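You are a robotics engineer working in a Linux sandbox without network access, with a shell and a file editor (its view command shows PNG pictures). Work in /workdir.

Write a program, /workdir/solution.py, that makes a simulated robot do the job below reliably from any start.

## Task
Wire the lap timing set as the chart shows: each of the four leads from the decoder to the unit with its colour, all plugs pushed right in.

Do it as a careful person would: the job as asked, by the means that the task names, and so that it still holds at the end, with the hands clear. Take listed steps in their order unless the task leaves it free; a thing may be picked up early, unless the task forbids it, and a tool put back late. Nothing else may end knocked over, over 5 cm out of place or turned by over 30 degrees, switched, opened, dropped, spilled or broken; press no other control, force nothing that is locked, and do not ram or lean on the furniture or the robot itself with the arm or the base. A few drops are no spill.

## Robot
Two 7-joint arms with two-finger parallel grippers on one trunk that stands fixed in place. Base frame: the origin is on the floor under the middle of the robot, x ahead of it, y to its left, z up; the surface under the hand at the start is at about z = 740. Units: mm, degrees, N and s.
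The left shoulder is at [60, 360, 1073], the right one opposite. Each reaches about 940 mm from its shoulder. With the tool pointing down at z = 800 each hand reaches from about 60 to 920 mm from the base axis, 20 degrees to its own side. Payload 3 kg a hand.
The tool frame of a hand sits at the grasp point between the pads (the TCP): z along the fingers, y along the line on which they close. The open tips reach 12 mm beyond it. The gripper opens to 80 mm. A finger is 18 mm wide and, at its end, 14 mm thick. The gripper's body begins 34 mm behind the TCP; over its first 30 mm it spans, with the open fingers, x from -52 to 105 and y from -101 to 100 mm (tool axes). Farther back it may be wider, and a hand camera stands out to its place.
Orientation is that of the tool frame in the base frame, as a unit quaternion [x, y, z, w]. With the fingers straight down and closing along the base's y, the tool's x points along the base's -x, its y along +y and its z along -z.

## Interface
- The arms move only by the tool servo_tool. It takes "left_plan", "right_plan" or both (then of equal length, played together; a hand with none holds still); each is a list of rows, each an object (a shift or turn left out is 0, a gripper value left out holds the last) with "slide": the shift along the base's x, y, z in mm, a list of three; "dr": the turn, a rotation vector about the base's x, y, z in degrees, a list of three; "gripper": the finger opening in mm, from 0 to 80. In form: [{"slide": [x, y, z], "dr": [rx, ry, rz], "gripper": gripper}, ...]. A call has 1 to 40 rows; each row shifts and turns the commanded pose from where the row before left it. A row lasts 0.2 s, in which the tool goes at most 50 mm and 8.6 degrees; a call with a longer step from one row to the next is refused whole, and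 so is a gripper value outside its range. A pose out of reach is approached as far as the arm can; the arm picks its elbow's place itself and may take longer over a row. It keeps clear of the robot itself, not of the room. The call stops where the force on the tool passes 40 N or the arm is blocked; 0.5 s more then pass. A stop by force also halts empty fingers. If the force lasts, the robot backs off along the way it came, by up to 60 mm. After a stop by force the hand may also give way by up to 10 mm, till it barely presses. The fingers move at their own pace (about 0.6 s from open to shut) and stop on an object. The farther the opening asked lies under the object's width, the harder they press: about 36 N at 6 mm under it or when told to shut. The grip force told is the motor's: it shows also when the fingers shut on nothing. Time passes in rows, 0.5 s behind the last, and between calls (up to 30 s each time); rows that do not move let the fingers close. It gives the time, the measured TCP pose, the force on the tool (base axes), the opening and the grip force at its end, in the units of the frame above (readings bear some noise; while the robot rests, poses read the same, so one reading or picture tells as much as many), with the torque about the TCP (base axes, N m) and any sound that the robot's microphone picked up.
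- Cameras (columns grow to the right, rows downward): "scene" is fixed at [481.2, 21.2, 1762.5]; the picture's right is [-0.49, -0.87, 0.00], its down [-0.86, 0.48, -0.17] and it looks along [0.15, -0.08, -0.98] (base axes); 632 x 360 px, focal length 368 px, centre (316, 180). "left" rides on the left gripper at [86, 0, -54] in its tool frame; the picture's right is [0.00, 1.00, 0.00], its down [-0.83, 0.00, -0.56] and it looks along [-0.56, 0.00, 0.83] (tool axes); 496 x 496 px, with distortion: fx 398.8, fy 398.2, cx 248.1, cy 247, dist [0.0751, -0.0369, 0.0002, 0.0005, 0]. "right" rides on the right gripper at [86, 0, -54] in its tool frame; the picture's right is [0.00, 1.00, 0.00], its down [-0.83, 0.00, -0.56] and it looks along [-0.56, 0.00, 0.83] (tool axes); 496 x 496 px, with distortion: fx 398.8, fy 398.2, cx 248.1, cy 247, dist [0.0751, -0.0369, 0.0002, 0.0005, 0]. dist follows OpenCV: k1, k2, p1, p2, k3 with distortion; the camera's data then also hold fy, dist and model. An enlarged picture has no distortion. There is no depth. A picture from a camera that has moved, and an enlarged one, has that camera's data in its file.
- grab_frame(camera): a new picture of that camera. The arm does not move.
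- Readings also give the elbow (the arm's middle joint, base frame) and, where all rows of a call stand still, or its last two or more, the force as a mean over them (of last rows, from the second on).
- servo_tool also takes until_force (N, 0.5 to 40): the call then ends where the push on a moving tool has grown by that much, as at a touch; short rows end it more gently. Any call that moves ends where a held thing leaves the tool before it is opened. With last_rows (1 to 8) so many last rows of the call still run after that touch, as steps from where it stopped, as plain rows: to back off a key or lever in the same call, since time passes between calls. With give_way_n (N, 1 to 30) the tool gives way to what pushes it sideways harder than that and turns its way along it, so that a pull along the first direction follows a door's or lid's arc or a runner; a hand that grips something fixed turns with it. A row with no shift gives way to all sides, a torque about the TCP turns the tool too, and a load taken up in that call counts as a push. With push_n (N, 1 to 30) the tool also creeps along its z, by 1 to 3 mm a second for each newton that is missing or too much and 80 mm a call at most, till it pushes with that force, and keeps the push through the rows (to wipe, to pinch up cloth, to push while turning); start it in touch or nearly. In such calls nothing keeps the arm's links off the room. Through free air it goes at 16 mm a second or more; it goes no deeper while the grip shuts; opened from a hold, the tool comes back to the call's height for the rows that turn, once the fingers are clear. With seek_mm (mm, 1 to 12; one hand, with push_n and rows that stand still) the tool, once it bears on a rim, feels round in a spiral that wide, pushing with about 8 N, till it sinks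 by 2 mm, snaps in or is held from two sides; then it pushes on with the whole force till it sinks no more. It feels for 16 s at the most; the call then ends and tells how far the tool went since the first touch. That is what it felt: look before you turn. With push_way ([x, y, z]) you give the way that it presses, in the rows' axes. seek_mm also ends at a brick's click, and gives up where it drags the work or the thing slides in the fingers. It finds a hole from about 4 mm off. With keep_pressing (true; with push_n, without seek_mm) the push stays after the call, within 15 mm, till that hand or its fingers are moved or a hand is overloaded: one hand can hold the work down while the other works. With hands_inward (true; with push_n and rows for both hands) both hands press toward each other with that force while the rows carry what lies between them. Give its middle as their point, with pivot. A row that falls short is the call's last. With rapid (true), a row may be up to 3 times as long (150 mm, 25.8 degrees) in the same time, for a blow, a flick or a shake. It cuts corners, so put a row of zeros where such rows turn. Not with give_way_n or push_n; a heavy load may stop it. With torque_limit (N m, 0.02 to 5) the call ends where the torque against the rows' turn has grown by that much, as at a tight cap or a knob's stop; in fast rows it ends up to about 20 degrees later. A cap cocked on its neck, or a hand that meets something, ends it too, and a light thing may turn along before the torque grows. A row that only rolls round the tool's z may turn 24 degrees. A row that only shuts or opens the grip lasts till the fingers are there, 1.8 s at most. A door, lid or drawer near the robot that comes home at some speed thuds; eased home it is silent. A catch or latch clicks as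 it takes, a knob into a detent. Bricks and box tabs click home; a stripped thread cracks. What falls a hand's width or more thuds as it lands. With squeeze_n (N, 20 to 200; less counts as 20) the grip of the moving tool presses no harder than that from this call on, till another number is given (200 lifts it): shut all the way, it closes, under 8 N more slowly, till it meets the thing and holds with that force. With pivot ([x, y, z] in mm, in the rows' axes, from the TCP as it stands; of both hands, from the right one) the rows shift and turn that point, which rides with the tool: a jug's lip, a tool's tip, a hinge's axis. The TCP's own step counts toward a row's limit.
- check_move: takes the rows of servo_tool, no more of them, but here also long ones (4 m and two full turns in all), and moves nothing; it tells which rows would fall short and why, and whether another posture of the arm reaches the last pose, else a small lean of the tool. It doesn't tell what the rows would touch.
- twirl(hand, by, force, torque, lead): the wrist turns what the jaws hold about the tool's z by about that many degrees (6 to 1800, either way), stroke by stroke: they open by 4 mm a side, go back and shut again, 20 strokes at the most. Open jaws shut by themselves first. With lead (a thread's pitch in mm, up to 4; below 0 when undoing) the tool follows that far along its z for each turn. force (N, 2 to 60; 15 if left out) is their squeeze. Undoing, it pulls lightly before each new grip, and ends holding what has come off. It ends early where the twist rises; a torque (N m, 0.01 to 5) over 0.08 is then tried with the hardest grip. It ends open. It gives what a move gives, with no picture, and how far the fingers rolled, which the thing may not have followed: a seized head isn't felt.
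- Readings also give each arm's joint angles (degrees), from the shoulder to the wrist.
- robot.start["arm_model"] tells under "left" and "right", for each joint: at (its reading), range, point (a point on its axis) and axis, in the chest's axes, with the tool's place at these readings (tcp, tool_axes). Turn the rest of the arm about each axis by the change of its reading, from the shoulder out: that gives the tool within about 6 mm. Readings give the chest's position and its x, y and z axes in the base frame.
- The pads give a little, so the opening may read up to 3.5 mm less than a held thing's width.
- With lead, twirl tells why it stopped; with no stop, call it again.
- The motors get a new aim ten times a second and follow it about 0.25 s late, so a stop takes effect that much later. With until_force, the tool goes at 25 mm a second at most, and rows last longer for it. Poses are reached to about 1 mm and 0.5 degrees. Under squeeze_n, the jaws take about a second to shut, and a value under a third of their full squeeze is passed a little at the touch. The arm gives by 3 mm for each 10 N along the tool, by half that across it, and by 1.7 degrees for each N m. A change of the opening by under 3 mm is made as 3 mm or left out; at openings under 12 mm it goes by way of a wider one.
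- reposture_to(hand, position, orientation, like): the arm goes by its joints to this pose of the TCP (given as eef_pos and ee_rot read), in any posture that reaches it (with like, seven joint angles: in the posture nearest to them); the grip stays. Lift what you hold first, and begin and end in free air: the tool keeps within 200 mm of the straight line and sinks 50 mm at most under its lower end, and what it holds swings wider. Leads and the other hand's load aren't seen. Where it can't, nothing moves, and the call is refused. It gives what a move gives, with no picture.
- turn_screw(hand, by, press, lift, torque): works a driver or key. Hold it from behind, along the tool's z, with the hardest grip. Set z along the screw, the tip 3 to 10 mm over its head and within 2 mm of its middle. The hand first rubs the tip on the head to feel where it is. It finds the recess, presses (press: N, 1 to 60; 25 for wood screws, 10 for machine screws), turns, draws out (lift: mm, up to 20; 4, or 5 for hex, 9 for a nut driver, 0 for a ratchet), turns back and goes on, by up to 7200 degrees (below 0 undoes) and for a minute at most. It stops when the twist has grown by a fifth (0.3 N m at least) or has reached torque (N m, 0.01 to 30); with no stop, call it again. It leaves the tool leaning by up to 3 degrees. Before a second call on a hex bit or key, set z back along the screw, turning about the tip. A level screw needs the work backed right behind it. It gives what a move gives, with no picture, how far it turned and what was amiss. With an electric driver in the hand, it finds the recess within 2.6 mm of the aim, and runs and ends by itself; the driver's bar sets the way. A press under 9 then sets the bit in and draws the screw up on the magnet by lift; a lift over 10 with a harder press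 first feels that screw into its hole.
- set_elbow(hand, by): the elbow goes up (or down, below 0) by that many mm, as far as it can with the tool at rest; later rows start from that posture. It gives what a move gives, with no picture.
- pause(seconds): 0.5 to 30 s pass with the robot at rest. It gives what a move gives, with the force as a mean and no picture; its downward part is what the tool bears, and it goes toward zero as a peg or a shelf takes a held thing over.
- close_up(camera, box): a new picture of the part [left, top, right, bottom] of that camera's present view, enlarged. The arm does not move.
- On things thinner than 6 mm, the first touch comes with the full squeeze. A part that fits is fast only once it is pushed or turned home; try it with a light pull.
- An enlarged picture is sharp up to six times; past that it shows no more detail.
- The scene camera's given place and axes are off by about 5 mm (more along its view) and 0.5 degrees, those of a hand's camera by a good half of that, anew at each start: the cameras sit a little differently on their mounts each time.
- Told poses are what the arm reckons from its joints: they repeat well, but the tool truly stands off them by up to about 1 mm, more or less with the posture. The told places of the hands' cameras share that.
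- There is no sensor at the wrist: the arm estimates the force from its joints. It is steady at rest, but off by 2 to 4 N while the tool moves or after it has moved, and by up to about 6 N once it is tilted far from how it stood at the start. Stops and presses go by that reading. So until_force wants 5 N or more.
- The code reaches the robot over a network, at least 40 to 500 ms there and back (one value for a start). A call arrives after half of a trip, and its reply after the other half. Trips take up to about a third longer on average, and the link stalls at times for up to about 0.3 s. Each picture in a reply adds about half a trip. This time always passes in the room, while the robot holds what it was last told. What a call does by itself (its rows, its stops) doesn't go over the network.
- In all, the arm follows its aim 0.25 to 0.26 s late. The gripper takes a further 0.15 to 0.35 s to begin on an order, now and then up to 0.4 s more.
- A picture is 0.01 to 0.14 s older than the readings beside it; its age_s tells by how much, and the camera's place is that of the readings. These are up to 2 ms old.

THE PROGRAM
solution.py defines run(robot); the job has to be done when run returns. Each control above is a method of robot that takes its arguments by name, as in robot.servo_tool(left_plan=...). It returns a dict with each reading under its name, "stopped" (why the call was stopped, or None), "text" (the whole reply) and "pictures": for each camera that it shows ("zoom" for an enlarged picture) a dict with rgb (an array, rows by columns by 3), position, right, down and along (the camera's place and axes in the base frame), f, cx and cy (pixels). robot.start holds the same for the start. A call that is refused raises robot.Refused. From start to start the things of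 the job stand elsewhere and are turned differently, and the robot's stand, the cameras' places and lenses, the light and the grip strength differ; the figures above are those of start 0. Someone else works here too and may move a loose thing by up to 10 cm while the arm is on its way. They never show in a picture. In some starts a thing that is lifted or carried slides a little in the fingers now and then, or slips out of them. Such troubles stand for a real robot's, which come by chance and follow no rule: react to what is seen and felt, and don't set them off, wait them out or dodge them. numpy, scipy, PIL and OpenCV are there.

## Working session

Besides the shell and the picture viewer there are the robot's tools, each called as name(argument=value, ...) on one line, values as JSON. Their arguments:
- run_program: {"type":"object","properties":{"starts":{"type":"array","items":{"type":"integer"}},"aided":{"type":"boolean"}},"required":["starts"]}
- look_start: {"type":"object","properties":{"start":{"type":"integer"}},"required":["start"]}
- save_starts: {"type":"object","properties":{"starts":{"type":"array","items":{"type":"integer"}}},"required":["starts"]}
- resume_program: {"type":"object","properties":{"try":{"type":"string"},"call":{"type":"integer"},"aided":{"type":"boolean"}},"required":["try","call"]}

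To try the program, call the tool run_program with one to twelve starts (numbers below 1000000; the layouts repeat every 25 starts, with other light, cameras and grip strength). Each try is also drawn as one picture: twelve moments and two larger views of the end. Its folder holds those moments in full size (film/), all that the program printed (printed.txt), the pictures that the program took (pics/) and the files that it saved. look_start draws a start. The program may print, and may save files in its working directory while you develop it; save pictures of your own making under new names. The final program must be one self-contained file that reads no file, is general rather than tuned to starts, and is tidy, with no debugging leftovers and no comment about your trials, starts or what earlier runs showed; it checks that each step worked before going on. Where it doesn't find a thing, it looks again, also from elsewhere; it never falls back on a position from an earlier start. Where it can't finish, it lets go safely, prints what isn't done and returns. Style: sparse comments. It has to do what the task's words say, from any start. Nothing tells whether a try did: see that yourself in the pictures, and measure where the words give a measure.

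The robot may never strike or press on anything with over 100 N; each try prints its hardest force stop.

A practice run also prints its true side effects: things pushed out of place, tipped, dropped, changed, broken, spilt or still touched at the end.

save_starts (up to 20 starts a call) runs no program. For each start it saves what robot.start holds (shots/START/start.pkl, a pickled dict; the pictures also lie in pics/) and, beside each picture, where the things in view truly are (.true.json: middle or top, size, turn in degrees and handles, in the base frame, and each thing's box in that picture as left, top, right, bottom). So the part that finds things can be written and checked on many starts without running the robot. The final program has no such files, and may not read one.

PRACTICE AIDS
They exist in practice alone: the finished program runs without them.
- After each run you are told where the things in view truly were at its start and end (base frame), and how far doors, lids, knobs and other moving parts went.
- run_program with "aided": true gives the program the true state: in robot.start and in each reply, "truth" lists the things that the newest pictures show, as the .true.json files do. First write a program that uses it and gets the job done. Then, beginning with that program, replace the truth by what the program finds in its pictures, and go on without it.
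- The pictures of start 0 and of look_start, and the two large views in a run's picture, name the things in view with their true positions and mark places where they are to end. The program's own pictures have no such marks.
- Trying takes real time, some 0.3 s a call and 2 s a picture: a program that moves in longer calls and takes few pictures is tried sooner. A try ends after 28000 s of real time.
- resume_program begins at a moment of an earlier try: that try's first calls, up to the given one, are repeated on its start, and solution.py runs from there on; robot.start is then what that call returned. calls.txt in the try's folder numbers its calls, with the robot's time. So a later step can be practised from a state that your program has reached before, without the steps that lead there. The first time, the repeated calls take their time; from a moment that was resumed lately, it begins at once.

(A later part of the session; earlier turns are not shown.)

```bash
cd /workdir && cat src/c_map.py src/d_near.py src/e_arm.py
```

```text
def resampled(line, step):
    run = np.r_[0, np.cumsum(np.linalg.norm(np.diff(line, axis=0), axis=1))]
    at = np.linspace(0, run[-1], max(2, round(run[-1] / step) + 1))
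    return np.column_stack([np.interp(at, run, line[:, k]) for k in range(line.shape[1])])


class Map:
    """The bench from above, in cells of 2 mm: where each colour shows."""
    CELL = 2.0

    def __init__(self, views, low, high):
        self.low = np.array(low[:2], float)
        self.grid = bench_grid(low, high, TABLE + 3, self.CELL)
        far = [np.where(v.shows(self.grid), np.abs(self.grid[..., 1] - v.position[1]), np.inf) for v in views]
        near = [np.isfinite(f) & (f <= np.min(far, axis=0) + 24) for f in far]
        self.shown, self.distance = {}, {}
        for colour in HUES:
            strength = np.max([v.sample(v.colour[colour], self.grid) * n for v, n in zip(views, near)], axis=0)
            shown = cv2.morphologyEx(strength, cv2.MORPH_TOPHAT, np.ones((17, 17))) > 0.16
            _, parts, stats, _ = cv2.connectedComponentsWithStats(np.uint8(shown))
            self.shown[colour] = shown & (stats[parts, cv2.CC_STAT_AREA] >= 6)
            free = cv2.distanceTransform(np.uint8(~self.shown[colour]), cv2.DIST_L2, 5)
            self.distance[colour] = np.minimum(free, 500) * self.CELL

    def cells(self, points):
        cells = np.round((np.asarray(points)[..., :2] - self.low) / self.CELL).astype(int)
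        return tuple(np.moveaxis(np.clip(cells, 0, np.array(self.grid.shape[:2]) - 1), -1, 0))

    def room(self, points, colours):
        """How far the points lie from anything of these colours."""
        cells = self.cells(points)
        return np.min([self.distance[c][cells] for c in colours], axis=0)

    def trace(self, colour, start, end):
        """The cord between two places, as points CORD_STEP apart."""
        depth = cv2.distanceTransform(np.uint8(self.shown[colour]), cv2.DIST_L2, 3)
        crossed = cv2.dilate(np.uint8(sum(self.shown.values())), np.ones((3, 3)))
        cost = np.where(depth > 0, 1 + 0.5 / np.maximum(depth, 1), np.where(crossed, 6.0, 30.0))
        index = np.arange(cost.size).reshape(cost.shape)
        pairs = [(index[:-1], index[1:], 1.0), (index[:, :-1], index[:, 1:], 1.0),
                 (index[:-1, :-1], index[1:, 1:], 1.41), (index[:-1, 1:], index[1:, :-1], 1.41)]
        a, b = (np.concatenate([pair[k].ravel() for pair in pairs]) for k in (0, 1))
        length = np.concatenate([np.full(pair[0].size, pair[2]) for pair in pairs])
        graph = csr_matrix((length * (cost.flat[a] + cost.flat[b]), (a, b)), shape=(cost.size,) * 2)
        ends = [index[self.cells(start)], index[self.cells(end)]]
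        costs, before = dijkstra(graph, False, ends, True)
        places = self.grid.reshape(-1, 3)

        def way(k, cell):
            cells = [cell]
            while before[k, cells[-1]] >= 0:
                cells.append(before[k, cells[-1]])
            return cells

        path = way(1, ends[0])
        if len(path) * self.CELL < 0.7 * CORD:
            # A short cut over another lead: go by way of the farthest bit of this colour.
            spread = sum(np.linalg.norm(places - places[e], axis=1) for e in ends)
            via = np.argmax(spread * (self.shown[colour].ravel() & (costs.sum(0) < 4 * CORD)))
            path = way(0, via)[::-1] + way(1, via)
        return resampled(gaussian_filter1d(places[path], 2, axis=0, mode='nearest'), CORD_STEP)

    def hidden_by(self, colour, cord):
        """For each other colour, how many mm of this cord it covers."""
        fine = resampled(cord, 1.0)
        hidden = self.room(fine, [colour]) > 0
        return {c: int((hidden & (self.room(fine, [c]) == 0)).sum()) for c in others(colour)}


@dataclass(eq=False)
class Socket:
    """filled: a plug sits in it; home: that plug is known to be right in."""
    colour: str
    point: np.ndarray
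    yaw: float
    on_decoder: bool
    filled: bool = False
    home: bool = False

    def __post_init__(self):
        self.inward, self.left = heading(self.yaw), heading(self.yaw + 90)

    def __str__(self):
        return f"{self.colour} socket of the {'decoder' if self.on_decoder else 'unit'}"

    def seat(self):
        """The middle of a plug that is home."""
        return self.point - BODY[0] * self.inward

    def lean(self):
        """The hand's tilt at this socket, and how far behind the plug's middle the TCP has to be."""
        return (30.0, 11.0) if not self.on_decoder and UNITS[self.colour][1] > DECODER[1] else (24.0, 7.0)

    def shows_plug(self, view):
        top = np.mgrid[-22:-7:5, -5:6:5, 4:5].reshape(3, -1).T @ np.array([self.inward, self.left, UP])
        return (view.sample(view.colour[self.colour], (self.point + top)[None]) > 0.15).mean() > 0.55


def sockets_from(sightings):
    """The eight sockets from the labels in several pictures; none unless they make up the whole set."""
    everything = [(colour, point) for labels in sightings for colour, point in labels]
    if len(everything) < 8:
        return []
    face = np.median([point[0] for _, point in everything])
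    rows = [np.array([p for _, p in labels if abs(p[0] - face) < 25]).reshape(-1, 3) for labels in sightings]
    offsets = np.vstack([row - row.mean(0) for row in rows if len(row)])
    slope = offsets[:, 0] @ offsets[:, 1] / (offsets[:, 1] @ offsets[:, 1] + 1)
    origin = np.vstack(rows).mean(0)
    places = {colour: [] for colour in HUES}
    for colour, point in everything:
        if abs(point[0] - face) < 25:
            same = [group for group in places[colour] if abs(group[0] - point[1]) < 15]
            (same[0] if same else places[colour]).append(point[1] if same else [point[1]])
    if any(len(groups) != 2 for groups in places.values()):
        return []
    pairs = {colour: sorted(map(np.mean, groups), reverse=True) for colour, groups in places.items()}
    decoder = min(itertools.product(*pairs.values()), key=np.ptp)
    return [Socket(colour, np.array([origin[0] + slope * (y - origin[1]), y, TABLE + SOCKET_Z]),
                   -np.degrees(slope), y in decoder) for colour, pair in pairs.items() for y in pair]


def fit_socket(view, socket, reach=5.0):
    """The middle of the socket's dark mouth, and how clearly it showed."""
    across, high = HOLE[socket.colour]
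    if socket.colour in ROUND:
        angle = np.linspace(0, 2 * np.pi, 32, endpoint=False)
        normals = np.c_[np.cos(angle), np.sin(angle)]
        rim = normals * across
    else:
        run = np.linspace(-0.8, 0.8, 10)
        rim = np.vstack([np.c_[run * across, np.full(10, s * high)] for s in (1, -1)]
                        + [np.c_[np.full(10, s * across), run * high] for s in (1, -1)])
        normals = np.repeat([[0, 1], [0, -1], [1, 0], [-1, 0]], 10, axis=0)
    plane = np.array([socket.left, UP])
    bright = cv2.GaussianBlur(np.log(view.rgb.mean(2) + 15), (0, 0), 1.2)

    def best(around, span, step, width):
        shifts = around + np.mgrid[-span:span + 0.01:step, -span:span + 0.01:step].reshape(2, -1).T
        outer, inner = (view.sample(bright, socket.point + (shifts[:, None] + rim + k * width * normals) @ plane)
                        for k in (1, -1))
        score = np.tanh(3 * (outer - inner)).mean(1)
        top = score > score.max() - 0.03
        top &= norm(shifts - shifts[score.argmax()]) < 1
        return shifts[top].mean(0), score.max()

    shift, _ = best(np.zeros(2), reach, 0.2, 0.45)
    shift, score = best(shift, 0.6, 0.05, 0.4)
    return socket.point + shift @ plane, score


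def find_cord(view, colour, point, yaw):
    """The middle of the cord that runs near this point along yaw, or None."""
    across = np.arange(-14, 14.1, 0.25)
    spots = level(point, TABLE + 2) + across[:, None, None] * heading(yaw + 90) + np.arange(-4, 5)[:, None] * heading(yaw)
    profile = gaussian_filter1d(view.sample(view.cover[colour], spots).mean(1), 5)
    best = np.argmax(profile - 0.01 * np.abs(across))
    return spots[best, 4] if profile[best] > 0.4 else None


# ---------------------------------------------------------------- moving

ROW_S = 0.2
FAST, BRISK, SLOW, CREEP = 230.0, 150.0, 70.0, 15.0
SIDES = {'left': 1, 'right': -1}


def hand_shape(gap):
    """Points on the gripper, its camera and the wrist, in the tool frame."""
    fingers = [[x, side * (gap / 2 + y), z] for z, thick in ((12, 9), (3, 12), (-6, 14), (-20, 20), (-34, 26))
               for x in (-9, 9) for y in (0, thick / 2, thick) for side in (1, -1)]
    body = [[side * x, y, z] for x, z in ((16, -35), (21, -50), (21, -75), (21, -100))
            for y in np.linspace(-101, 101, 21) for side in (1, -1)]
    blocks = [[x, y, z] for x, z in ((-29, -45), (-52, -45), (-52, -82), (96, -47), (76, -61), (109, -67))
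              for y in np.linspace(-21, 21, 5)]
    wrist = [[*(48 * heading(a)[:2]), z] for a in range(0, 360, 30) for z in (-105, -150, -210)]
    return np.array(fingers + body + blocks + wrist, float)


def footprint(position, yaw, tilt, gap):
    """Points on the bench under and between the fingertips."""
    ahead, left = np.mgrid[-9:9:5j, -1:1:13j].reshape(2, -1)
    return position + turned(yaw).apply(np.c_[ahead + tilt / 6, left * (gap / 2 + 9), 0 * left])


def clearance(boxes, position, rotation, gap):
    """The least distance from the hand to the boxes, each (middle, half size, yaw)."""
    points = position + rotation.apply(hand_shape(gap))
    least = np.inf
    for middle, half, yaw in boxes:
        beyond = np.abs((points - middle) @ np.array([heading(yaw), heading(yaw + 90), UP]).T) - half
        least = min(least, (norm(np.maximum(beyond, 0)) + np.minimum(beyond.max(1), 0)).min())
    return least


class Hand:
    """One arm with its camera."""

    def __init__(self, robot, side):
        self.robot, self.side, self.sign = robot, side, SIDES[side]
        self.read(robot.start)
        self.shoulder = np.add(robot.start['chest position'], robot.start['arm_model'][side]['point'][0])
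        self.tcp_in_camera, self.roll, self.gains = TCP_IN_CAMERA, np.eye(3), np.ones(3)

    def read(self, reply):
        self.position = np.array(reply[f'{self.side}_eef_pos'], float)
        self.rotation = Rot.from_quat(reply[f'{self.side}_ee_rot'])
        self.force = np.array(reply[f'{self.side}_wrist_force'], float)
        self.gap = float(reply[f'{self.side}_finger_gap'])
        self.shut = reply[f'{self.side}_gripper_force'] > 10

    def strain(self, position, rotation):
        """0 for an easy pose, 1 at the edge of what the arm can do with its elbow up."""
        upper, fore = 326.6, 392.8
        axis, yaw = rotation.apply(UP), hand_yaw(rotation)
        flange = position - 207 * axis - self.shoulder
        azimuth = bearing(flange)
        lean = np.arctan2((axis * heading(azimuth)).sum(-1), -axis[..., 2])
        wrist = np.stack([norm(flange[..., :2]) - 88 * np.cos(lean), flange[..., 2] - 88 * np.sin(lean)], axis=-1)
        span = norm(wrist)
        opening = np.arccos(np.clip((fore ** 2 + span ** 2 - upper ** 2) / (2 * fore * span), -1, 1))
        bend = 78 + bearing(wrist) - np.degrees(opening + lean)
        twist = self.sign * (yaw - azimuth)
        return np.max([0 * span, (380 - span) / 120, (span - 540) / 150, -bend / 25, (-self.sign * azimuth - 35) / 25,
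                       (twist - 75) / 40, (-twist - 145) / 40, (np.abs(yaw) - 140) / 30], axis=0)

    def rows(self, path, grip=None):
        """Rows from where the hand is through the path's (position, rotation, speed) points."""
        rows, position, rotation = [], self.position, self.rotation
        for goal, goal_rotation, speed in path:
            shift, swing = goal - position, hand_yaw(goal_rotation) - hand_yaw(rotation)
            lean = (turned(-swing) * goal_rotation * rotation.inv()).as_rotvec(degrees=True)
            count = int(np.ceil(max(1, norm(shift) / (speed * ROW_S), (abs(swing) + norm(lean)) / 8.5)))
            shares = np.linspace(0, 1, count + 1)
            steps = turned(shares * swing) * Rot.from_rotvec(shares[:, None] * lean, degrees=True)
            rows += [{'slide': (shift / count).tolist(), 'dr': turn.tolist()}
                     for turn in (steps[1:] * steps[:-1].inv()).as_rotvec(degrees=True)]
            position, rotation = goal, goal_rotation
        if grip is not None:
            rows = rows or [{}]
            rows[0]['gripper'] = float(grip)
        return rows

    def view(self, picture):
        axes = np.array([picture['right'], picture['down'], picture['along']], float)
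        return View(picture, self.position - self.tcp_in_camera @ axes, self.roll @ axes, self.gains)

    def picture(self):
        return self.robot.grab_frame(camera=self.side)['pictures'][self.side]

    def look(self):
        return self.view(self.picture())

    def look_between_fingers(self):
        whole = self.robot.start['pictures'][self.side]
        left = int(whole['cx'] + whole['f'] * self.tcp_in_camera[0] / self.tcp_in_camera[2]) - 95
        bottom = whole['rgb'].shape[0]
        reply = self.robot.close_up(camera=self.side, box=[left, bottom - 190, left + 190, bottom])
        return self.view(reply['pictures']['zoom'])
```

```bash
cd /workdir && cat src/f_plan.py
```

```text
# ---------------------------------------------------------------- planning

PLUG_GAP, CORD_GAP = 27.0, 16.0
DRAGGED, LIFTED = 45.0, 85.0

# A lead laid down by its bend: (ahead, left, room wanted) of points on it, the plugs last.
LAID = np.array([(0, 0, 18)] + [(ahead, side * 36, 18 if ahead < 160 else 36)
                                for ahead in (25, 50, 75, 100, 125, 150, 175, 220, 197) for side in (1, -1)])


def natural_yaw(point, far_end):
    """The yaw that the stiff cord gives a plug at this point, with the other plug facing the units."""
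    off = point - far_end
    return np.sign(off[..., 1]) * np.maximum(0.19 * np.abs(off[..., 1]) - 0.27 * off[..., 0] - 15, 0)


@dataclass(eq=False)
class Lead:
    """Its sockets and its loose plugs, each from left to right; under holds the colours that lie on it."""
    colour: str
    sockets: list
    plugs: list
    cord: np.ndarray
    under: set = field(default_factory=set)

    def empty_sockets(self):
        return [s for s in self.sockets if not s.filled]

    def middles(self):
        return np.array([plug.middle for plug in self.plugs]).reshape(-1, 3)

    def outline(self):
        return np.vstack([self.cord] + [p.middle + s * heading(p.yaw) for p in self.plugs for s in (-10, 5, 20)])

    def far_end(self, plug):
        """Where the lead's other plug is."""
        ends = [p.middle for p in self.plugs if p is not plug] + [s.seat() for s in self.sockets if s.filled]
        return ends[0] if ends else plug.middle - 0.5 * CORD * heading(plug.yaw)

    def cord_behind(self, plug, distance):
        """The point that far behind a plug's boot, and the cord's direction there."""
        cord = self.cord[::1 if plug is self.plugs[0] else -1]
        k = min(round(distance / CORD_STEP), len(cord) - 3)
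        return cord[k], bearing(cord[k - 2] - cord[k + 2])

    def loop(self):
        """Where the cord lies once it is wired."""
        left, right = (s.point for s in self.sockets)
        angle = np.linspace(0.01, 3.13, 40)[:, None]
        depth = (225 - 0.28 * norm(left - right)) * np.sin(angle) ** 0.8
        return (left + right) / 2 + np.cos(angle) * (left - right) / 2 - depth * self.sockets[0].inward

    def threat(self, plugs):
        """How much wiring this lead would cover or sweep loose plugs at these places."""
        loop = self.loop()
        covered = outside(loop, plugs).min(-1) < 30
        return 4 * covered + 1.5 * (outside(np.vstack([loop, self.cord]), plugs).min(-1) < 15)


@dataclass
class Grasp:
    """A pose of a hand round a plug or cord."""
    hand: Hand
    position: np.ndarray
    yaw: float
    tilt: float
    gap: float
    cost: float = 0.0

    def rotation(self):
        return hand_pose(self.yaw, self.tilt)


@dataclass
class Tow:
    """Moves a lead by its bend to end; axis and end_axis run from the bend to the plugs."""
    colour: str
    grasp: Grasp
    leg: float
    axis: float
    end: np.ndarray = None
    end_axis: float = None
    slope: float = None

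    def pose(self, foot, axis, slope, advance=1.0):
        """The hand's pose with the bend raised from foot by slope, about the plugs if advance is 1."""
        angle = np.radians(slope)[..., None]
        lift = np.sin(angle) + 0.25 * np.maximum(angle - 1, 0)
        place = foot + (self.leg + 30) * (advance * (1 - np.cos(angle)) * heading(axis) + lift * UP)
        return place, turned(axis, -np.minimum(slope, 45) / 2) * hand_pose(self.grasp.yaw - self.axis, 0)


class Scene:
    """The leads and sockets at one moment, and what can be done with them."""

    def __init__(self, hands, sockets, leads, bench):
        self.hands, self.sockets, self.leads, self.map = hands, sockets, leads, bench
        self.centre = np.mean([s.point for s in sockets if s.on_decoder], axis=0)
        self.housings = [(self.centre, *DECODER)] + [(s.point, *UNITS[s.colour]) for s in sockets if not s.on_decoder]
        self.doubt = 0.0
        self.random = np.random.default_rng()
        depth, side, self.axes = np.mgrid[-454:-320:22, -500:441:20, -30:31:15].reshape(3, -1)
        self.bends = level(self.centre, TABLE + 13) + np.c_[depth, side, 0 * depth]
        self.spots = (self.bends[:, None] + LAID[:, :1] * heading(self.axes)[:, None]
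                      + LAID[:, 1:2] * heading(self.axes + 90)[:, None])

    # Grasps

    def boxes(self, without=None):
        """What the hand must keep clear of."""
        yaw = self.sockets[0].yaw
        boxes = [(level(p + 60 * heading(yaw), TABLE), [60, half, high], yaw) for p, half, high in self.housings]
        boxes += [(level(s.point - 17 * s.inward, TABLE), [17, BODY[1], SOCKET_Z + BODY[2]], yaw)
                  for s in self.sockets if s.filled]
        return boxes + [(p.middle, BODY, p.yaw) for lead in self.leads.values() for p in lead.plugs
                        if p is not without]

    def rate(self, grasp, colour, boxes):
        """Notes and gives how awkward a grasp is; inf if it can't be made."""
        strain, grasp.cost = grasp.hand.strain(grasp.position, grasp.rotation()), np.inf
        room = clearance(boxes, grasp.position, grasp.rotation(), grasp.gap) if strain <= 1 else 0
        if room >= 2.5:
            pads = footprint(grasp.position, grasp.yaw, grasp.tilt, grasp.gap)
            cords = [self.map.room(pads, [c]).min() for c in others(colour)]
            raised = [any(s.filled for s in self.leads[c].sockets) for c in others(colour)]
            grasp.cost = (strain + max(0, 9 - room) / 6 + self.doubt * self.random.random()
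                          + sum((3 if up else 1) * (mm < 4) for mm, up in zip(cords, raised)))
        return grasp.cost

    def grasp(self, plug, socket, moved=None):
        """The best grasp that can also put the plug home, or None; moved is where it will lie, if elsewhere."""
        boxes, seen = self.boxes(without=plug), moved or plug
        tilt, back = socket.lean()
        position = level(seen.middle - back * heading(seen.yaw), TABLE + 16)
        found = []
        for hand in self.hands:
            strain = hand.strain(socket.seat() - back * socket.inward + 9 * UP, hand_pose(socket.yaw, tilt))
            for offset in (0, 10, -10, 20, -20) if strain <= 1 else ():
                grasp = Grasp(hand, position, wrap(seen.yaw + offset), tilt, PLUG_GAP + abs(offset) / 4)
                if self.rate(grasp, plug.colour, boxes) < 3 + self.doubt:
                    found.append(replace(grasp, cost=grasp.cost + strain / 2 + abs(offset) / 20))
        return min(found, key=lambda g: g.cost, default=None)

    # Moving one plug

    def first_move(self, lead):
        """The plug and socket to join next, such that the lead's legs don't cross."""
        if len(lead.plugs) == 1:
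            return lead.plugs[0], min(lead.empty_sockets(), key=lambda s: norm(s.point - lead.plugs[0].middle))

        def cost(k):
            plug, other, socket = lead.plugs[k], lead.plugs[1 - k], lead.sockets[k]
            crossing = max(0, 35 - (socket.point[1] - other.middle[1]) * (1 - 2 * k))
            return abs(socket.point[1] - plug.middle[1]) + 10 * crossing

        k = min((0, 1), key=cost)
        return lead.plugs[k], lead.sockets[k]

    def takes_later(self, plug, socket, place):
        """Whether a plug at this place could be taken once the lead's other plug is seated."""
        other = next(s for s in self.leads[plug.colour].sockets if s is not socket)
        yaw = natural_yaw(place, other.seat())
        return self.grasp(plug, socket, Plug(plug.colour, place + [abs(yaw) / 6, 0, 0], yaw)) is not None

    def resting_place(self, plug, socket, last, near=None):
        """A free place for a plug, from which it can be seated; last if its lead's other plug goes in before it."""
        lead = self.leads[plug.colour]
        shifts = np.mgrid[-180:181:12, -180:181:12, 0:1].reshape(3, -1).T
        shifts = shifts[norm(shifts) > (20 if near is None else -1)]
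        goals = level(plug.middle if near is None else near, TABLE + BODY[2]) + shifts
        way = goals[:, None] - np.linspace(0, 1, 8)[:, None] * shifts[:, None]
        rest, anchor = others(plug.colour), lead.far_end(plug)
        yaws, span = natural_yaw(goals, anchor), norm(goals - anchor)
        side = (goals - anchor)[:, 1] * (1 if socket is lead.sockets[0] else -1)
        cost = (norm(shifts) + 0.7 * np.abs(yaws) + 60 * self.doubt * self.random.random(len(goals))
                + 6 * np.maximum(34 - self.map.room(goals, rest), 0) + np.maximum(10 - self.map.room(way, rest), 0).sum(1)
                + 9 * np.maximum(span - CORD, 0) + 5 * np.maximum(55 - side, 0)
                + 20 * np.maximum(goals[:, 0] - self.centre[0] + 75, 0))
        for k in np.argsort(cost)[:150]:
            goal = Plug(plug.colour, goals[k], yaws[k])
            if self.grasp(plug, socket, goal) and (not last or self.takes_later(plug, socket, goals[k] + [8, 0, 0])):
                return goal
        return Plug(plug.colour, goals[cost.argmin()], yaws[cost.argmin()])

    def relay(self, plug, goal):
        """How to carry a plug to the goal by its body or its cord: (grasp, release, on the body), or None."""
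        lead, boxes = self.leads[plug.colour], self.boxes(without=plug)
        holds = [(plug.middle, plug.yaw, 0.0)]
        holds += [(*lead.cord_behind(plug, mm), BODY[0] + BOOT + mm) for mm in (16, 40, 64, 92) if len(lead.cord) > 30]
        found = []
        for (point, along, behind), hand, tilt, flip, offset in itertools.product(
                holds, self.hands, (0, 25), (0, 180), (0, 22, -22, 45, -45)):
            height = TABLE + (13 if behind else 15) + tilt / 25
            gap = (CORD_GAP if behind else PLUG_GAP) + abs(offset) / 3.5
            yaw = wrap(along + flip + offset)
            grasp = Grasp(hand, level(point, height), yaw, tilt, gap)
            if self.rate(grasp, plug.colour, boxes) == np.inf:
                continue
            turn = wrap(goal.yaw + flip - yaw)
            for share in (1, 0.6, 0.2):
                end = yaw + share * turn
                place = goal.middle - behind * heading(end + flip)
                release = Grasp(hand, level(place, height + 1), end, tilt, PLUG_GAP - 3)
                if abs(end) < 170 and self.rate(release, plug.colour, boxes) < np.inf:
                    cost = grasp.cost + release.cost / 3 + (abs(offset) + (1 - share) * abs(turn) + behind) / 45
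                    found.append((cost, grasp, release, not behind))
                    break
        return min(found, key=lambda f: f[0])[1:] if found else None

    # Moving a whole lead, and the order of work

    def tows(self, lead):
        """Each way to hold the lead near its bend, with what it costs to bring it to each spot that way."""
        cord, boxes = lead.cord, self.boxes()
        along = np.arange(len(cord)) * CORD_STEP
        legs = np.minimum(along, along[-1] - along)
        tangents = np.gradient(gaussian_filter1d(cord, 1.5, axis=0, mode='nearest'), axis=0)
        found = []
        for k, hand, flip in itertools.product(np.flatnonzero(legs > 125)[::2], self.hands, (0, 180)):
            grasp = Grasp(hand, level(cord[k], TABLE + 13), wrap(bearing(tangents[k]) + flip), 0, CORD_GAP)
            if self.rate(grasp, lead.colour, boxes) == np.inf:
                continue
            tow = Tow(lead.colour, grasp, legs[k], bearing((cord[0] + cord[-1]) / 2 - cord[k]))
            shifts = self.bends - grasp.position
            askew = wrap(tow.axis - bearing(-shifts))
            trailing = bearing(-shifts) + askew * np.exp(-norm(shifts) / 150)
            dragged = (np.abs(askew) < 50) & (np.abs(wrap(self.axes - trailing)) < 13)
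            slopes = np.where(dragged, DRAGGED, LIFTED)
            poses = [tow.pose(self.bends, self.axes, 0 * slopes), tow.pose(self.bends, self.axes, slopes),
                     tow.pose(grasp.position, tow.axis + 0 * slopes, slopes, 0.5)]
            strain = np.max([hand.strain(*pose) for pose in poses], axis=0)
            able = (strain <= 1) & (np.abs(grasp.yaw + wrap(self.axes - tow.axis)) < 170)
            cost = grasp.cost + (legs.max() - legs[k]) / 40 + strain / 3 + 0.6 * ~dragged + norm(shifts) / 1000
            found.append((tow, slopes, np.where(able, cost, np.inf)))
        return found

    def best_tow(self, lead, ways, state, before):
        """The price of the best tow and the lead after it; the leads in before are wired first."""
        around = cKDTree(np.vstack([o.outline()[:, :2] for c, o in state.items() if c != lead.colour] + [[0, 0]]))
        crowding = np.maximum(LAID[:, 2] - around.query(self.spots[..., :2], distance_upper_bound=40)[0], 0)
        plugs = self.spots[:, -2:]
        off = plugs.mean(1) - np.mean([s.point - 170 * s.inward for s in lead.sockets], axis=0)
        prices = (1.2 + 3 * sum(bool(state[c].plugs) for c in lead.under) + crowding.max(1) / 5 + crowding.sum(1) / 50
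                  + norm(off[:, :2]) / 400 + np.abs(self.axes) / 100 + sum(o.threat(plugs) for o in before))
        prices = prices + np.array([costs for _, _, costs in ways])
        way, k = np.unravel_index(prices.argmin(), prices.shape)
        tow = replace(ways[way][0], end=self.bends[k], end_axis=self.axes[k], slope=ways[way][1][k])
        laid = Lead(lead.colour, lead.sockets, [Plug(lead.colour, p, self.axes[k]) for p in plugs[k]], self.spots[k])
        return prices[way, k], tow, laid

    def rehearse(self, order, ways):
        """What wiring the leads in this order would cost, and the tow to begin with, if any."""
        state, ways, total, first = dict(self.leads), dict(ways), 0.0, None
        for k, colour in enumerate(order):
            for later in sorted(order[k + 1:], key=lambda c: len(state[c].under)):
                cost = state[colour].threat(state[later].middles()) + 3 * (later in state[colour].under)
                if cost > 1.5 and ways.get(later):
                    before = [state[c] for c in order[k:order.index(later)]]
                    price, tow, laid = self.best_tow(state[later], ways[later], state, before)
                    if price < cost:
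                        cost, first = price, first or (tow if k == 0 else None)
                        state = {c: replace(lead, under=lead.under - {later}) for c, lead in state.items()}
                        state[later], ways[later] = laid, None
                total += cost + 2 * (len(state[later].plugs) == 1)
            state[colour] = Lead(colour, state[colour].sockets, [], state[colour].loop())
        return total, first

    def plan(self, todo, towable):
        """Which of the colours to wire next, and the tow to make before that, or None."""
        ways = {c: self.tows(self.leads[c]) for c in todo if c in towable and len(self.leads[c].plugs) == 2}
        plans = {order: self.rehearse(order, ways) for order in itertools.permutations(todo)}
        order = min(plans, key=lambda o: plans[o][0])
        log('plan', [(''.join(c[0] for c in o), round(float(plans[o][0]), 1), plans[o][1] and plans[o][1].colour[0]) for o in sorted(plans, key=lambda o: plans[o][0])[:5]])  #dbg
        return self.leads[order[0]], plans[order][1]


def read_scene(hands, sockets, views):
    """Notes which sockets are filled, and finds the loose plugs and the cords."""
    centre = np.mean([s.point for s in sockets if s.on_decoder], axis=0)
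    low, high = (250, centre[1] - 600), (centre[0] - 3, centre[1] + 560)
    bench, grid = Map(views, low, high), bench_grid(low, high, TABLE + 10)
    sides = [v.shows(grid) & ((grid[..., 1] - centre[1]) * hand.sign > -45) for v, hand in zip(views, hands)]

    def nearest_view(point):
        return min(views, key=lambda v: abs(v.position[1] - point[1]))

    def on_map(point):
        view = nearest_view(point)
        return view.meet(view.project(point), UP * (TABLE + 3))

    leads = {}
    for colour in HUES:
        found = [(plug.misfit + 0.05 * (view is not nearest_view(plug.middle)), plug)
                 for view, side in zip(views, sides) for plug in find_plugs(view, colour, grid, side)]
        plugs = []
        for _, plug in sorted(found, key=lambda f: f[0]):
            if plug.middle[0] < centre[0] - 12 and all(norm(plug.middle - p.middle) > 13 for p in plugs):
                plugs.append(plug)
        pair = [s for s in sockets if s.colour == colour]
        for socket in pair:
            unexplained = len(plugs) < 2 and all(norm(p.middle - on_map(socket.seat())) > 25 for p in plugs)
            socket.filled = (socket.filled or unexplained) and socket.shows_plug(nearest_view(socket.point))
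            socket.home &= socket.filled
        plugs = plugs[:sum(not s.filled for s in pair)]
        ends = [p.boot() for p in plugs] + [on_map(s.point - 45 * s.inward) for s in pair if s.filled]
        cord = bench.trace(colour, *ends) if len(ends) == 2 else np.reshape(ends, (-1, 3))
        if len(plugs) == 2:
            bend = cord[len(cord) // 2]
            if np.cross(plugs[0].middle - bend, plugs[1].middle - bend)[2] > 0:
                plugs, cord = plugs[::-1], cord[::-1]
        leads[colour] = Lead(colour, pair, plugs, cord)
    hidden = {c: bench.hidden_by(c, lead.cord) for c, lead in leads.items() if len(lead.cord) > 1}
    for colour, covers in hidden.items():
        leads[colour].under = {c for c, mm in covers.items() if mm >= max(2, 0.4 * hidden.get(c, {}).get(colour, 0))}
    return Scene(hands, sockets, leads, bench)
```

```bash
cd /workdir && cat src/g_job.py dbg.py rep.py
```

```text
# ---------------------------------------------------------------- the job

HOVER_Z, CARRY_Z = TABLE + 140, TABLE + 105
MAX_STEPS = 45


class Job:
    def __init__(self, robot):
        self.robot = robot
        self.hands = [Hand(robot, side) for side in SIDES]
        self.sockets, self.scene = [], None
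        self.centre = np.array([760.0, 0.0, TABLE + SOCKET_Z])
        self.tries = Counter()
        self.heard = ''

    # Moving

    def play(self, plans, **options):
        """Plays each hand's rows. A stop that wasn't asked for is a mishap."""
        count = max(map(len, plans.values()))
        self.heard = ''
        for first in range(0, count, 40):
            parts = {f'{hand.side}_plan': (rows + [{}] * count)[:count][first:first + 40]
                     for hand, rows in plans.items()}
            try:
                reply = self.robot.servo_tool(**parts, **options)
            except self.robot.Refused as refusal:
                raise Mishap(f'a move was refused: {refusal}') from None
            for hand in self.hands:
                hand.read(reply)
            self.heard += ' '.join(line for line in reply['text'].splitlines() if line.startswith('heard'))
            log_reply(self, plans, reply)  #dbg
            if 'pop' in self.heard:
                for socket in self.sockets:
                    socket.home = False
            if reply['stopped']:
                if options:
                    return True
                raise Mishap(reply['stopped'])
        return False

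    def move(self, hand, path, grip=None, **options):
        return self.play({hand: hand.rows(path, grip)}, **options)

    def shift(self, hand, by, speed=SLOW, grip=None, **options):
        return self.move(hand, [(hand.position + by, hand.rotation, speed)], grip, **options)

    def settle(self, hand, position, rotation, within=0.6):
        for _ in range(2):
            if norm(hand.position - position) > within:
                self.move(hand, [(position, rotation, SLOW)])
        if norm(hand.position - position) > within + 4:
            raise Mishap(f'the {hand.side} hand fell short')

    def way_up(self, hand):
        """The path that takes a low hand clear of the bench and the units."""
        if hand.position[2] > CARRY_Z:
            return []
        away = np.array([np.clip(self.centre[0] - 150 - hand.position[0], -15, 50), 0, 0])
        return [(hand.position + 0.3 * away + 25 * UP, hand.rotation, 100), (level(hand.position + away, HOVER_Z), hand.rotation, FAST)]

    def reach(self, hand, position, rotation, grip):
        """Brings one hand over the bench, and the other out of its way."""
        other = self.hands[hand is self.hands[0]]
        aside = (np.array([500, self.centre[1] + 390 * other.sign, TABLE + 380]), hand_pose(0, -10), FAST)
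        away, rows = other.rows(self.way_up(other) + [aside]), hand.rows(self.way_up(hand) + [(position, rotation, FAST)], grip)
        wait = 3 if (position[1] - self.centre[1]) * hand.sign < 0 else 0
        self.play({hand: [{}] * wait + rows, other: away})
        self.settle(hand, position, rotation, 6)

    def spread(self, x, y, apart, height, tilt):
        """Puts the open hands side by side over the bench."""
        goals = {hand: np.array([x, y + apart * hand.sign, TABLE + height]) for hand in self.hands}
        plans = {hand: hand.rows(self.way_up(hand) + [(goal, hand_pose(0, tilt), FAST)]) for hand, goal in goals.items()}
        longest = max(map(len, plans.values()))
        for hand, rows in plans.items():
            rows[min(5, len(rows) - 1)]['gripper'] = 80.0
            rows[:0] = [{}] * (longest - len(rows))
        self.play(plans)

    # Looking

    def find_sockets(self):
        """Calibrates the hand cameras, and places each socket over its label."""
        labels = []
        for y, tilt in ((0, 10), (60, 5), (-100, 5), (0, 0)):
            self.spread(560, y, 170, 220, tilt)
            for hand in self.hands:
                picture = hand.picture()
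                if not labels or hand.tcp_in_camera is TCP_IN_CAMERA:
                    hand.gains = white_gains(picture)
                    hand.tcp_in_camera, hand.roll = fit_mount([self.robot.start['pictures'][hand.side], picture], hand.gap)
                labels.append(find_labels(hand.view(picture)))
            self.sockets = sockets_from(labels)
            if self.sockets:
                self.centre = np.mean([s.point for s in self.sockets if s.on_decoder], axis=0)
                log('sockets', [(s.colour, s.point, s.on_decoder) for s in self.sockets], self.sockets[0].yaw, [h.tcp_in_camera for h in self.hands])  #dbg
                return
        raise Mishap('the eight sockets were not found')

    def survey(self):
        """Looks the bench over, from elsewhere too where a plug is missing."""
        for x, apart, height, tilt in ((500, 190, 410, -22), (570, 150, 330, -22), (480, 330, 420, -22)):
            self.spread(x, self.centre[1], apart, height, tilt)
            views = [hand.look() for hand in self.hands]
            keep_survey(self, views)  #dbg
            self.scene = read_scene(self.hands, self.sockets, views)
            log_scene(self)  #dbg
            if all(len(lead.plugs) == len(lead.empty_sockets()) for lead in self.scene.leads.values()):
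                return

    # Taking and laying down

    def grip(self, grasp, thing):
        """Goes down round a thing and shuts the fingers."""
        hand, position, rotation = grasp.hand, grasp.position, grasp.rotation()
        self.move(hand, [(level(position, CARRY_Z), rotation, FAST), (position + 40 * UP, rotation, BRISK),
                         (position + 16 * UP, rotation, SLOW)], grasp.gap)
        self.settle(hand, position + 16 * UP, rotation, 2)
        self.move(hand, [(position, rotation, 20)], until_force=6)
        if hand.position[2] > position[2] + 6:
            raise Mishap(f'something is in the way of the {thing}')
        self.move(hand, [], grip=0)

    def take_cord(self, colour, grasp):
        hand = grasp.hand
        self.reach(hand, level(grasp.position, TABLE + 115), hand_pose(grasp.yaw, 0), grasp.gap)
        point = find_cord(hand.look(), colour, grasp.position, grasp.yaw)
        log('cord', point, grasp)  #dbg
        if point is None:
            raise Mishap(f'the {colour} cord has moved')
        self.grip(replace(grasp, position=level(point, grasp.position[2])), f'{colour} cord')
        if not 1 < hand.gap < 6:
            raise Mishap(f'the {colour} cord was missed')

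    def look_at(self, plug, grasp):
        """A close look at a plug: its pose, and the grasp made to fit that."""
        self.reach(grasp.hand, level(plug.middle, HOVER_Z), hand_pose(grasp.yaw, -8), grasp.gap)
        view = grasp.hand.look()
        grid = bench_grid(plug.middle - 40, plug.middle + 40, TABLE + 10)
        found = find_plugs(view, plug.colour, grid, grid[..., 0] < self.centre[0] - 3, (0.0, 90.0))
        seen = min(found, key=lambda p: norm(p.middle - plug.middle), default=None)
        log('seen', seen)  #dbg
        if seen is None or norm(seen.middle - plug.middle) > 12 or abs(wrap(seen.yaw - plug.yaw)) > 25:
            raise Mishap(f'the {plug.colour} plug has moved')
        turn = wrap(seen.yaw - plug.yaw)
        position = level(seen.middle + turned(turn).apply(grasp.position - plug.middle), grasp.position[2])
        pads = footprint(position, grasp.yaw + turn, grasp.tilt, grasp.gap)
        if Map([view], plug.middle - 60, plug.middle + 60).room(pads, others(plug.colour)).min() < 3:
            position = level(position, TABLE + 19)
        return seen, replace(grasp, position=position, yaw=grasp.yaw + turn)

    def take_plug(self, plug, grasp):
        log('grasp', grasp)  #dbg
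        self.grip(grasp, f'{plug.colour} plug')
        if not 11 < grasp.hand.gap < 2 * BODY[1] + 0.8:
            raise Mishap(f'the {plug.colour} plug did not sit square in the fingers')

    def lay_down(self, hand, position, rotation, lift):
        """Carries what the hand holds to a place, that much above it, then lowers it and lets go."""
        high = max(hand.position[2], position[2] + lift)
        self.move(hand, [(level(hand.position, high), hand.rotation, SLOW), (level(position, high), rotation, 100),
                         (position + 12 * UP, rotation, SLOW)])
        self.move(hand, [(position, rotation, CREEP)], until_force=6)
        self.move(hand, [], grip=max(hand.gap + 9, CORD_GAP))

    def release(self):
        """Lays down whatever a hand still holds."""
        for hand in self.hands:
            if hand.shut and hand.gap > 1 and hand.position[2] > TABLE + 25:
                self.shift(hand, [min(0, self.centre[0] - 110 - hand.position[0]), 0, 0], until_force=35)
                self.lay_down(hand, level(hand.position, TABLE + 17), hand_pose(hand_yaw(hand.rotation), 10), 0)
            elif hand.shut:
                self.move(hand, [], grip=max(hand.gap + 9, CORD_GAP))

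    # Making room

    def tow(self, tow):
        """Moves a loose lead by its bend, its plugs trailing or hanging."""
        hand = tow.grasp.hand
        log('== tow', tow.colour, hand.side, tow.grasp.position, tow.end, tow.end_axis, tow.slope)  #dbg
        self.take_cord(tow.colour, tow.grasp)
        foot, ahead = level(hand.position, TABLE + 13), heading(tow.end_axis)
        way = [tow.pose(foot, tow.axis, share * tow.slope, 0.5) for share in (0.5, 1)]
        way += [tow.pose(tow.end + 3 * UP + 15 * share * ahead, tow.end_axis, share * tow.slope)
                for share in (1, 0.8, 0.6, 0.4, 0.2, 0)]
        self.move(hand, [(*pose, 120) for pose in way])
        if hand.gap < 1:
            raise Mishap(f'the {tow.colour} cord slipped out')
        self.move(hand, [], grip=CORD_GAP)

    def relay(self, plug, socket, last):
        """Moves one plug to where it can be taken for its socket."""
        goal = self.scene.resting_place(plug, socket, last)
        way = self.scene.relay(plug, goal)
        log('== relay', plug, goal, last, way)  #dbg
        if way is None:
            raise Mishap(f'there is no room to take the {plug.colour} plug')
        grasp, release, on_body = way
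        if on_body:
            self.take_plug(*self.look_at(plug, grasp))
        else:
            self.take_cord(plug.colour, grasp)
        self.lay_down(grasp.hand, release.position, release.rotation(), 35 if on_body else 15)

    # Plugging in

    def seat(self, plug, socket, grasp):
        """Takes a plug and pushes it into its socket; where that fails, lays it down again."""
        hand, lead = grasp.hand, self.scene.leads[plug.colour]
        log('== seat', plug, socket, socket.point, hand.side)  #dbg
        seen, grasp = self.look_at(plug, grasp)
        self.take_plug(seen, grasp)
        gap, rotation = hand.gap, hand_pose(socket.yaw, grasp.tilt)
        middle = hand.rotation.inv().apply(seen.middle - hand.position) * [1, 0, 1]
        tip = rotation.apply(middle) + (BODY[0] + TIP[plug.colour]) * socket.inward
        self.held = (plug.colour, middle, hand.rotation.inv() * turned(grasp.yaw, 0, seen.roll))  #dbg
        before = socket.point - 16 * socket.inward - tip
        slack = lead.far_end(plug) - hand.position
        lifted = level(hand.position + slack / norm(slack) * np.clip(norm(slack) - 0.8 * CORD, 0, 40), CARRY_Z)
        self.move(hand, [(hand.position + 12 * UP, hand.rotation, SLOW), (lifted, hand.rotation, BRISK),
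                         (level(before - 15 * socket.inward, CARRY_Z), rotation, BRISK),
                         (before + 10 * UP, rotation, BRISK), (before - 11.5 * UP, rotation, SLOW)])
        if hand.gap < gap - 5:
            raise Mishap(f'the {plug.colour} plug slipped out')
        if (plug.colour in ROUND or seen.roll == 0 and hand.gap > 14) and self.insert(hand, socket, tip, rotation):
            self.tries[plug.colour] = 0
            return
        self.shift(hand, -25 * socket.inward)
        goal = self.scene.resting_place(plug, socket, False, socket.point - 90 * socket.inward)
        log('put down', goal)  #dbg
        self.lay_down(hand, level(goal.middle, TABLE + 18), hand_pose(goal.yaw / 2, 20), 45)
        raise Mishap(f'the plug did not enter the {socket}')

    def insert(self, hand, socket, tip, rotation):
        """Pushes the held plug in and lets go; tip is its tip from the TCP. False if it doesn't enter."""
        view = hand.look_between_fingers()
        mouth, clear = fit_socket(view, socket)
        log('held', *refit_held(view, self.held, hand), 'socket', mouth - socket.point, clear)  #dbg
        touch, length = (mouth if clear > 0.5 else socket.point) - tip, TIP[socket.colour]
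        self.move(hand, [(touch - 6 * socket.inward, rotation, SLOW)])
        self.settle(hand, touch - 6 * socket.inward, rotation)
        rest = hand.force @ socket.inward
        log('touch at', touch)  #dbg
        self.push(hand, socket, rest, length + 6)
        if not socket.home:
            self.ease(hand, socket, rest, 0)
            self.play({hand: [{}] * 3}, push_n=28, seek_mm=5, push_way=socket.inward.tolist())
            socket.home = self.clicked()
        depth = (hand.position - touch) @ socket.inward
        log('depth', depth, 'home', socket.home)  #dbg
        socket.filled = socket.home or depth > length - 4
        if socket.filled:
            self.let_go(hand, socket, rest)
        return socket.filled

    def push(self, hand, socket, rest, first):
        """Pushes on until the plug snaps home or the push is as hard as the grip bears."""
        for stroke in (first, 4, 5, 6, 7, 8):
            stopped = self.shift(hand, stroke * socket.inward, CREEP, until_force=30)
            socket.home = self.clicked()
            if socket.home or stopped or rest - hand.force @ socket.inward > 24:
                return

    def clicked(self):
        return 'snap' in self.heard or 'click' in self.heard

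    def ease(self, hand, socket, rest, left):
        """Draws back till the push has fallen to what is to be left."""
        self.shift(hand, -0.3 * max(0.0, rest - hand.force @ socket.inward - left) * socket.inward)

    def let_go(self, hand, socket, rest):
        if rest - hand.force @ socket.inward > 12:
            self.ease(hand, socket, rest, 8)
        self.move(hand, [], grip=25)

    def press_home(self, socket):
        """Takes a plug that sits in its socket, draws it out a little and pushes till it snaps."""
        tilt, back = socket.lean()
        rotation, position = hand_pose(socket.yaw, tilt), socket.seat() - (back + 4) * socket.inward + 9 * UP
        hand = min(self.hands, key=lambda h: h.strain(position, rotation))
        log('== press', socket, hand.side)  #dbg
        self.reach(hand, level(position, CARRY_Z + 5), rotation, 25)
        self.grip(Grasp(hand, position, socket.yaw, tilt, 25), f'plug in the {socket}')
        if hand.gap < 11:
            socket.filled = False
            raise Mishap(f'there is no plug in the {socket}')
        rest = hand.force @ socket.inward
        self.push(hand, socket, rest, 5)
        if not socket.home:
            self.ease(hand, socket, rest, 0)
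            self.shift(hand, -9 * socket.inward, CREEP, until_force=30)
            self.push(hand, socket, rest, 8)
        self.let_go(hand, socket, rest)

    # Deciding

    def step(self):
        """Does the next thing that the scene calls for. False if nothing is left that can be done."""
        scene, tries = self.scene, self.tries
        for socket in self.sockets:
            if socket.filled and not socket.home and tries[socket] < 4:
                tries[socket] += 1
                self.press_home(socket)
                return True
        todo = [c for c, lead in scene.leads.items() if lead.plugs]
        if not todo:
            return False
        todo = [c for c in todo if tries[c] < 7] or todo
        lead, tow = scene.plan(todo, [c for c in todo if tries['tow', c] < 3])
        if tow:
            tries['tow', tow.colour] += 1
            self.tow(tow)
            return True
        tries[lead.colour] += 1
        scene.doubt = np.clip(0.5 * (tries[lead.colour] - 3), 0, 2)
        plug, socket = scene.first_move(lead)
        for second in lead.plugs:
            goal = lead.sockets[socket is lead.sockets[0]]
            if second is not plug and tries[lead.colour] < 3 and not scene.takes_later(second, goal, second.middle):
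                self.relay(second, goal, True)
                return True
        grasp = scene.grasp(plug, socket)
        if grasp and tries[lead.colour] % 4:
            self.seat(plug, socket, grasp)
        else:
            self.relay(plug, socket, False)
        return True

    def run(self):
        self.find_sockets()
        for _ in range(MAX_STEPS):
            try:
                self.release()
                self.survey()
                if not self.step():
                    return
            except Mishap as mishap:
                log('!! MISHAP', mishap)  #dbg
                print(f'Trying again: {mishap}.')


def run(robot):
    job = Job(robot)
    try:
        job.run()
        job.release()
    except Mishap as mishap:
        print(f'Stopped: {mishap}.')
    left = [str(socket) for socket in job.sockets if not (socket.filled and socket.home)]
    if left or not job.sockets:
        print('Not done:', ', '.join(left) or 'no lead is wired')
    else:
        print('All four leads are wired and pushed home.')
import time as _time, pickle as _pickle, re as _re
np.set_printoptions(precision=1, suppress=True, linewidth=250)
_log = open('log.txt', 'w'); _n = [0]
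Hand.__repr__ = lambda h: h.side
def log(*a):
    s = ' '.join(map(str, a))
    s = _re.sub(r'np\.(float|int)64\(([^)]*)\)', r'\2', s); s = _re.sub(r'(\d\.\d\d)\d+', r'\1', s); s = _re.sub(r'(colour|middle|position|hand)=|array', '', s)
    print(_re.sub(r'(?<=\S) +', ' ', s), file=_log, flush=True)
def log_reply(job, plans, r):
    h = next(iter(plans))
    ex = [l[:150] for l in r['text'].split('\n') if not l.startswith(('left_', 'right_', 'chest', 'time', 'left joints', 'right joints', 'stops so'))]
    log('  t%.1f' % r['time'], h.side[0], h.position, 'F', h.force, 'g', h.gap, r[h.side + '_gripper_force'], 'j', [round(j) for j in r[h.side + '_joint angles']], 'ely', round(r['left_elbow'][1]), ex or '')
def keep_survey(job, views):
    V = [(dict(rgb=cv2.imencode('.png', np.uint8(np.round(v.rgb / np.float32(h.gains))))[1], f=v.focal[0], fy=v.focal[1], cx=v.centre[0], cy=v.centre[1], dist=v.dist), v.position, v.axes, h.gains) for v, h in zip(views, job.hands)]
    _pickle.dump(dict(start={k: v for k, v in job.robot.start.items() if k != 'pictures'}, sockets=[(s.colour, s.point, s.yaw, s.on_decoder, bool(s.filled), bool(s.home)) for s in job.sockets], views=V), open('survey%02d.pkl' % _n[0], 'wb'))
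def log_scene(job):
    sc = job.scene; m = sc.map
    BGR = {'red': (0, 0, 220), 'yellow': (0, 190, 230), 'green': (0, 170, 0), 'blue': (220, 80, 0)}
    log('scene %d' % _n[0], ' | '.join('%s %s %s L%s u%s' % (c[0], ''.join('H' if s.home else 'f' if s.filled else '-' for s in l.sockets), ' '.join('(%d,%d,%d,%.2f%s)' % (*p.middle[:2], p.yaw, p.misfit, '!' * bool(p.roll)) for p in l.plugs), len(l.cord) * 4 - 4, ''.join(u[0] for u in l.under)) for c, l in sc.leads.items() if l.empty_sockets() or not all(s.home for s in l.sockets)))
    im = np.full(m.grid.shape, 255, np.uint8)
    for c, l in sc.leads.items():
        im[m.shown[c]] = BGR[c]
    im = np.ascontiguousarray(im[::-1, ::-1])[:, 40:-40].copy()
    cv2.imwrite('map%02d.png' % _n[0], im); _n[0] += 1
def refit_held(view, held, hand):
    colour, middle, rotation = held
    frame = turned(bearing(hand.rotation.apply(UP)))
    middle, rotation = hand.position + hand.rotation.apply(middle), hand.rotation * rotation
    def place(x):
        return middle + frame.apply(x[:3] * [2, 1, 1]), Rot.from_rotvec(frame.apply([0, -2 * x[3], 0]), True) * rotation
    x, misfit = fit_outline(view, colour, place, np.zeros(4), [BODY_SHAPE], (1.5, 0.6, 0.25, 0.1), prior=lambda x: [0.1 * x[0], 0.25 * x[3]])
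    return x * [2, 1, 1, 2], misfit
# rep.py RUN [starts]: one line per run; maps sheet to v/a.png for the given starts
import sys, glob, re, cv2, numpy as np
run = sys.argv[1]
for d in sorted(glob.glob(f'runs/{run}_start*'), key=lambda d: int(d.split('start')[1])):
    s = ''
    for l in open(d + '/log.txt'):
        if l.startswith('== '):
            w = l.split(); c = re.search('red|yellow|green|blue', l).group()[0]
            s += ' ' + {'seat': c.upper(), 'tow': 't' + c + ('^' if '85' in w[-1] else ''), 'relay': 'r' + c, 'press': 'p' + c}.get(w[1], w[1] + c)
        if l.startswith('!!'): s += '[' + l[10:].strip()[:45] + ']'
        if 'out of reach' in l: s += '{reach}'
        if 'pop' in l: s += '{pop}'
        if l.startswith('depth') and 'False' in l: s += '{nosnap}'
    print(d.split('start')[1] + ':' + s, '=>', open(d + '/printed.txt').read().strip().split('\n')[-1][:12])
T = []
for k in sys.argv[2:]:
    k, _, rng = k.partition(':'); F = sorted(glob.glob(f'runs/{run}_start{k}/map*.png'))
    if rng: a, b = map(int, rng.split('-')); F = F[a:b + 1]
    for f in F:
        im = cv2.resize(cv2.imread(f), (300, 154), interpolation=cv2.INTER_AREA)
        cv2.putText(im, k + ':' + f[-6:-4], (3, 148), 0, 0.45, (0, 0, 0), 1); cv2.rectangle(im, (0, 0), (300, 154), (0, 0, 0), 1); T.append(im)
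if T:
    while len(T) % 5: T.append(T[0] * 0 + 255)
    cv2.imwrite('v/a.png', np.vstack([np.hstack(T[i:i + 5]) for i in range(0, len(T), 5)]))
```

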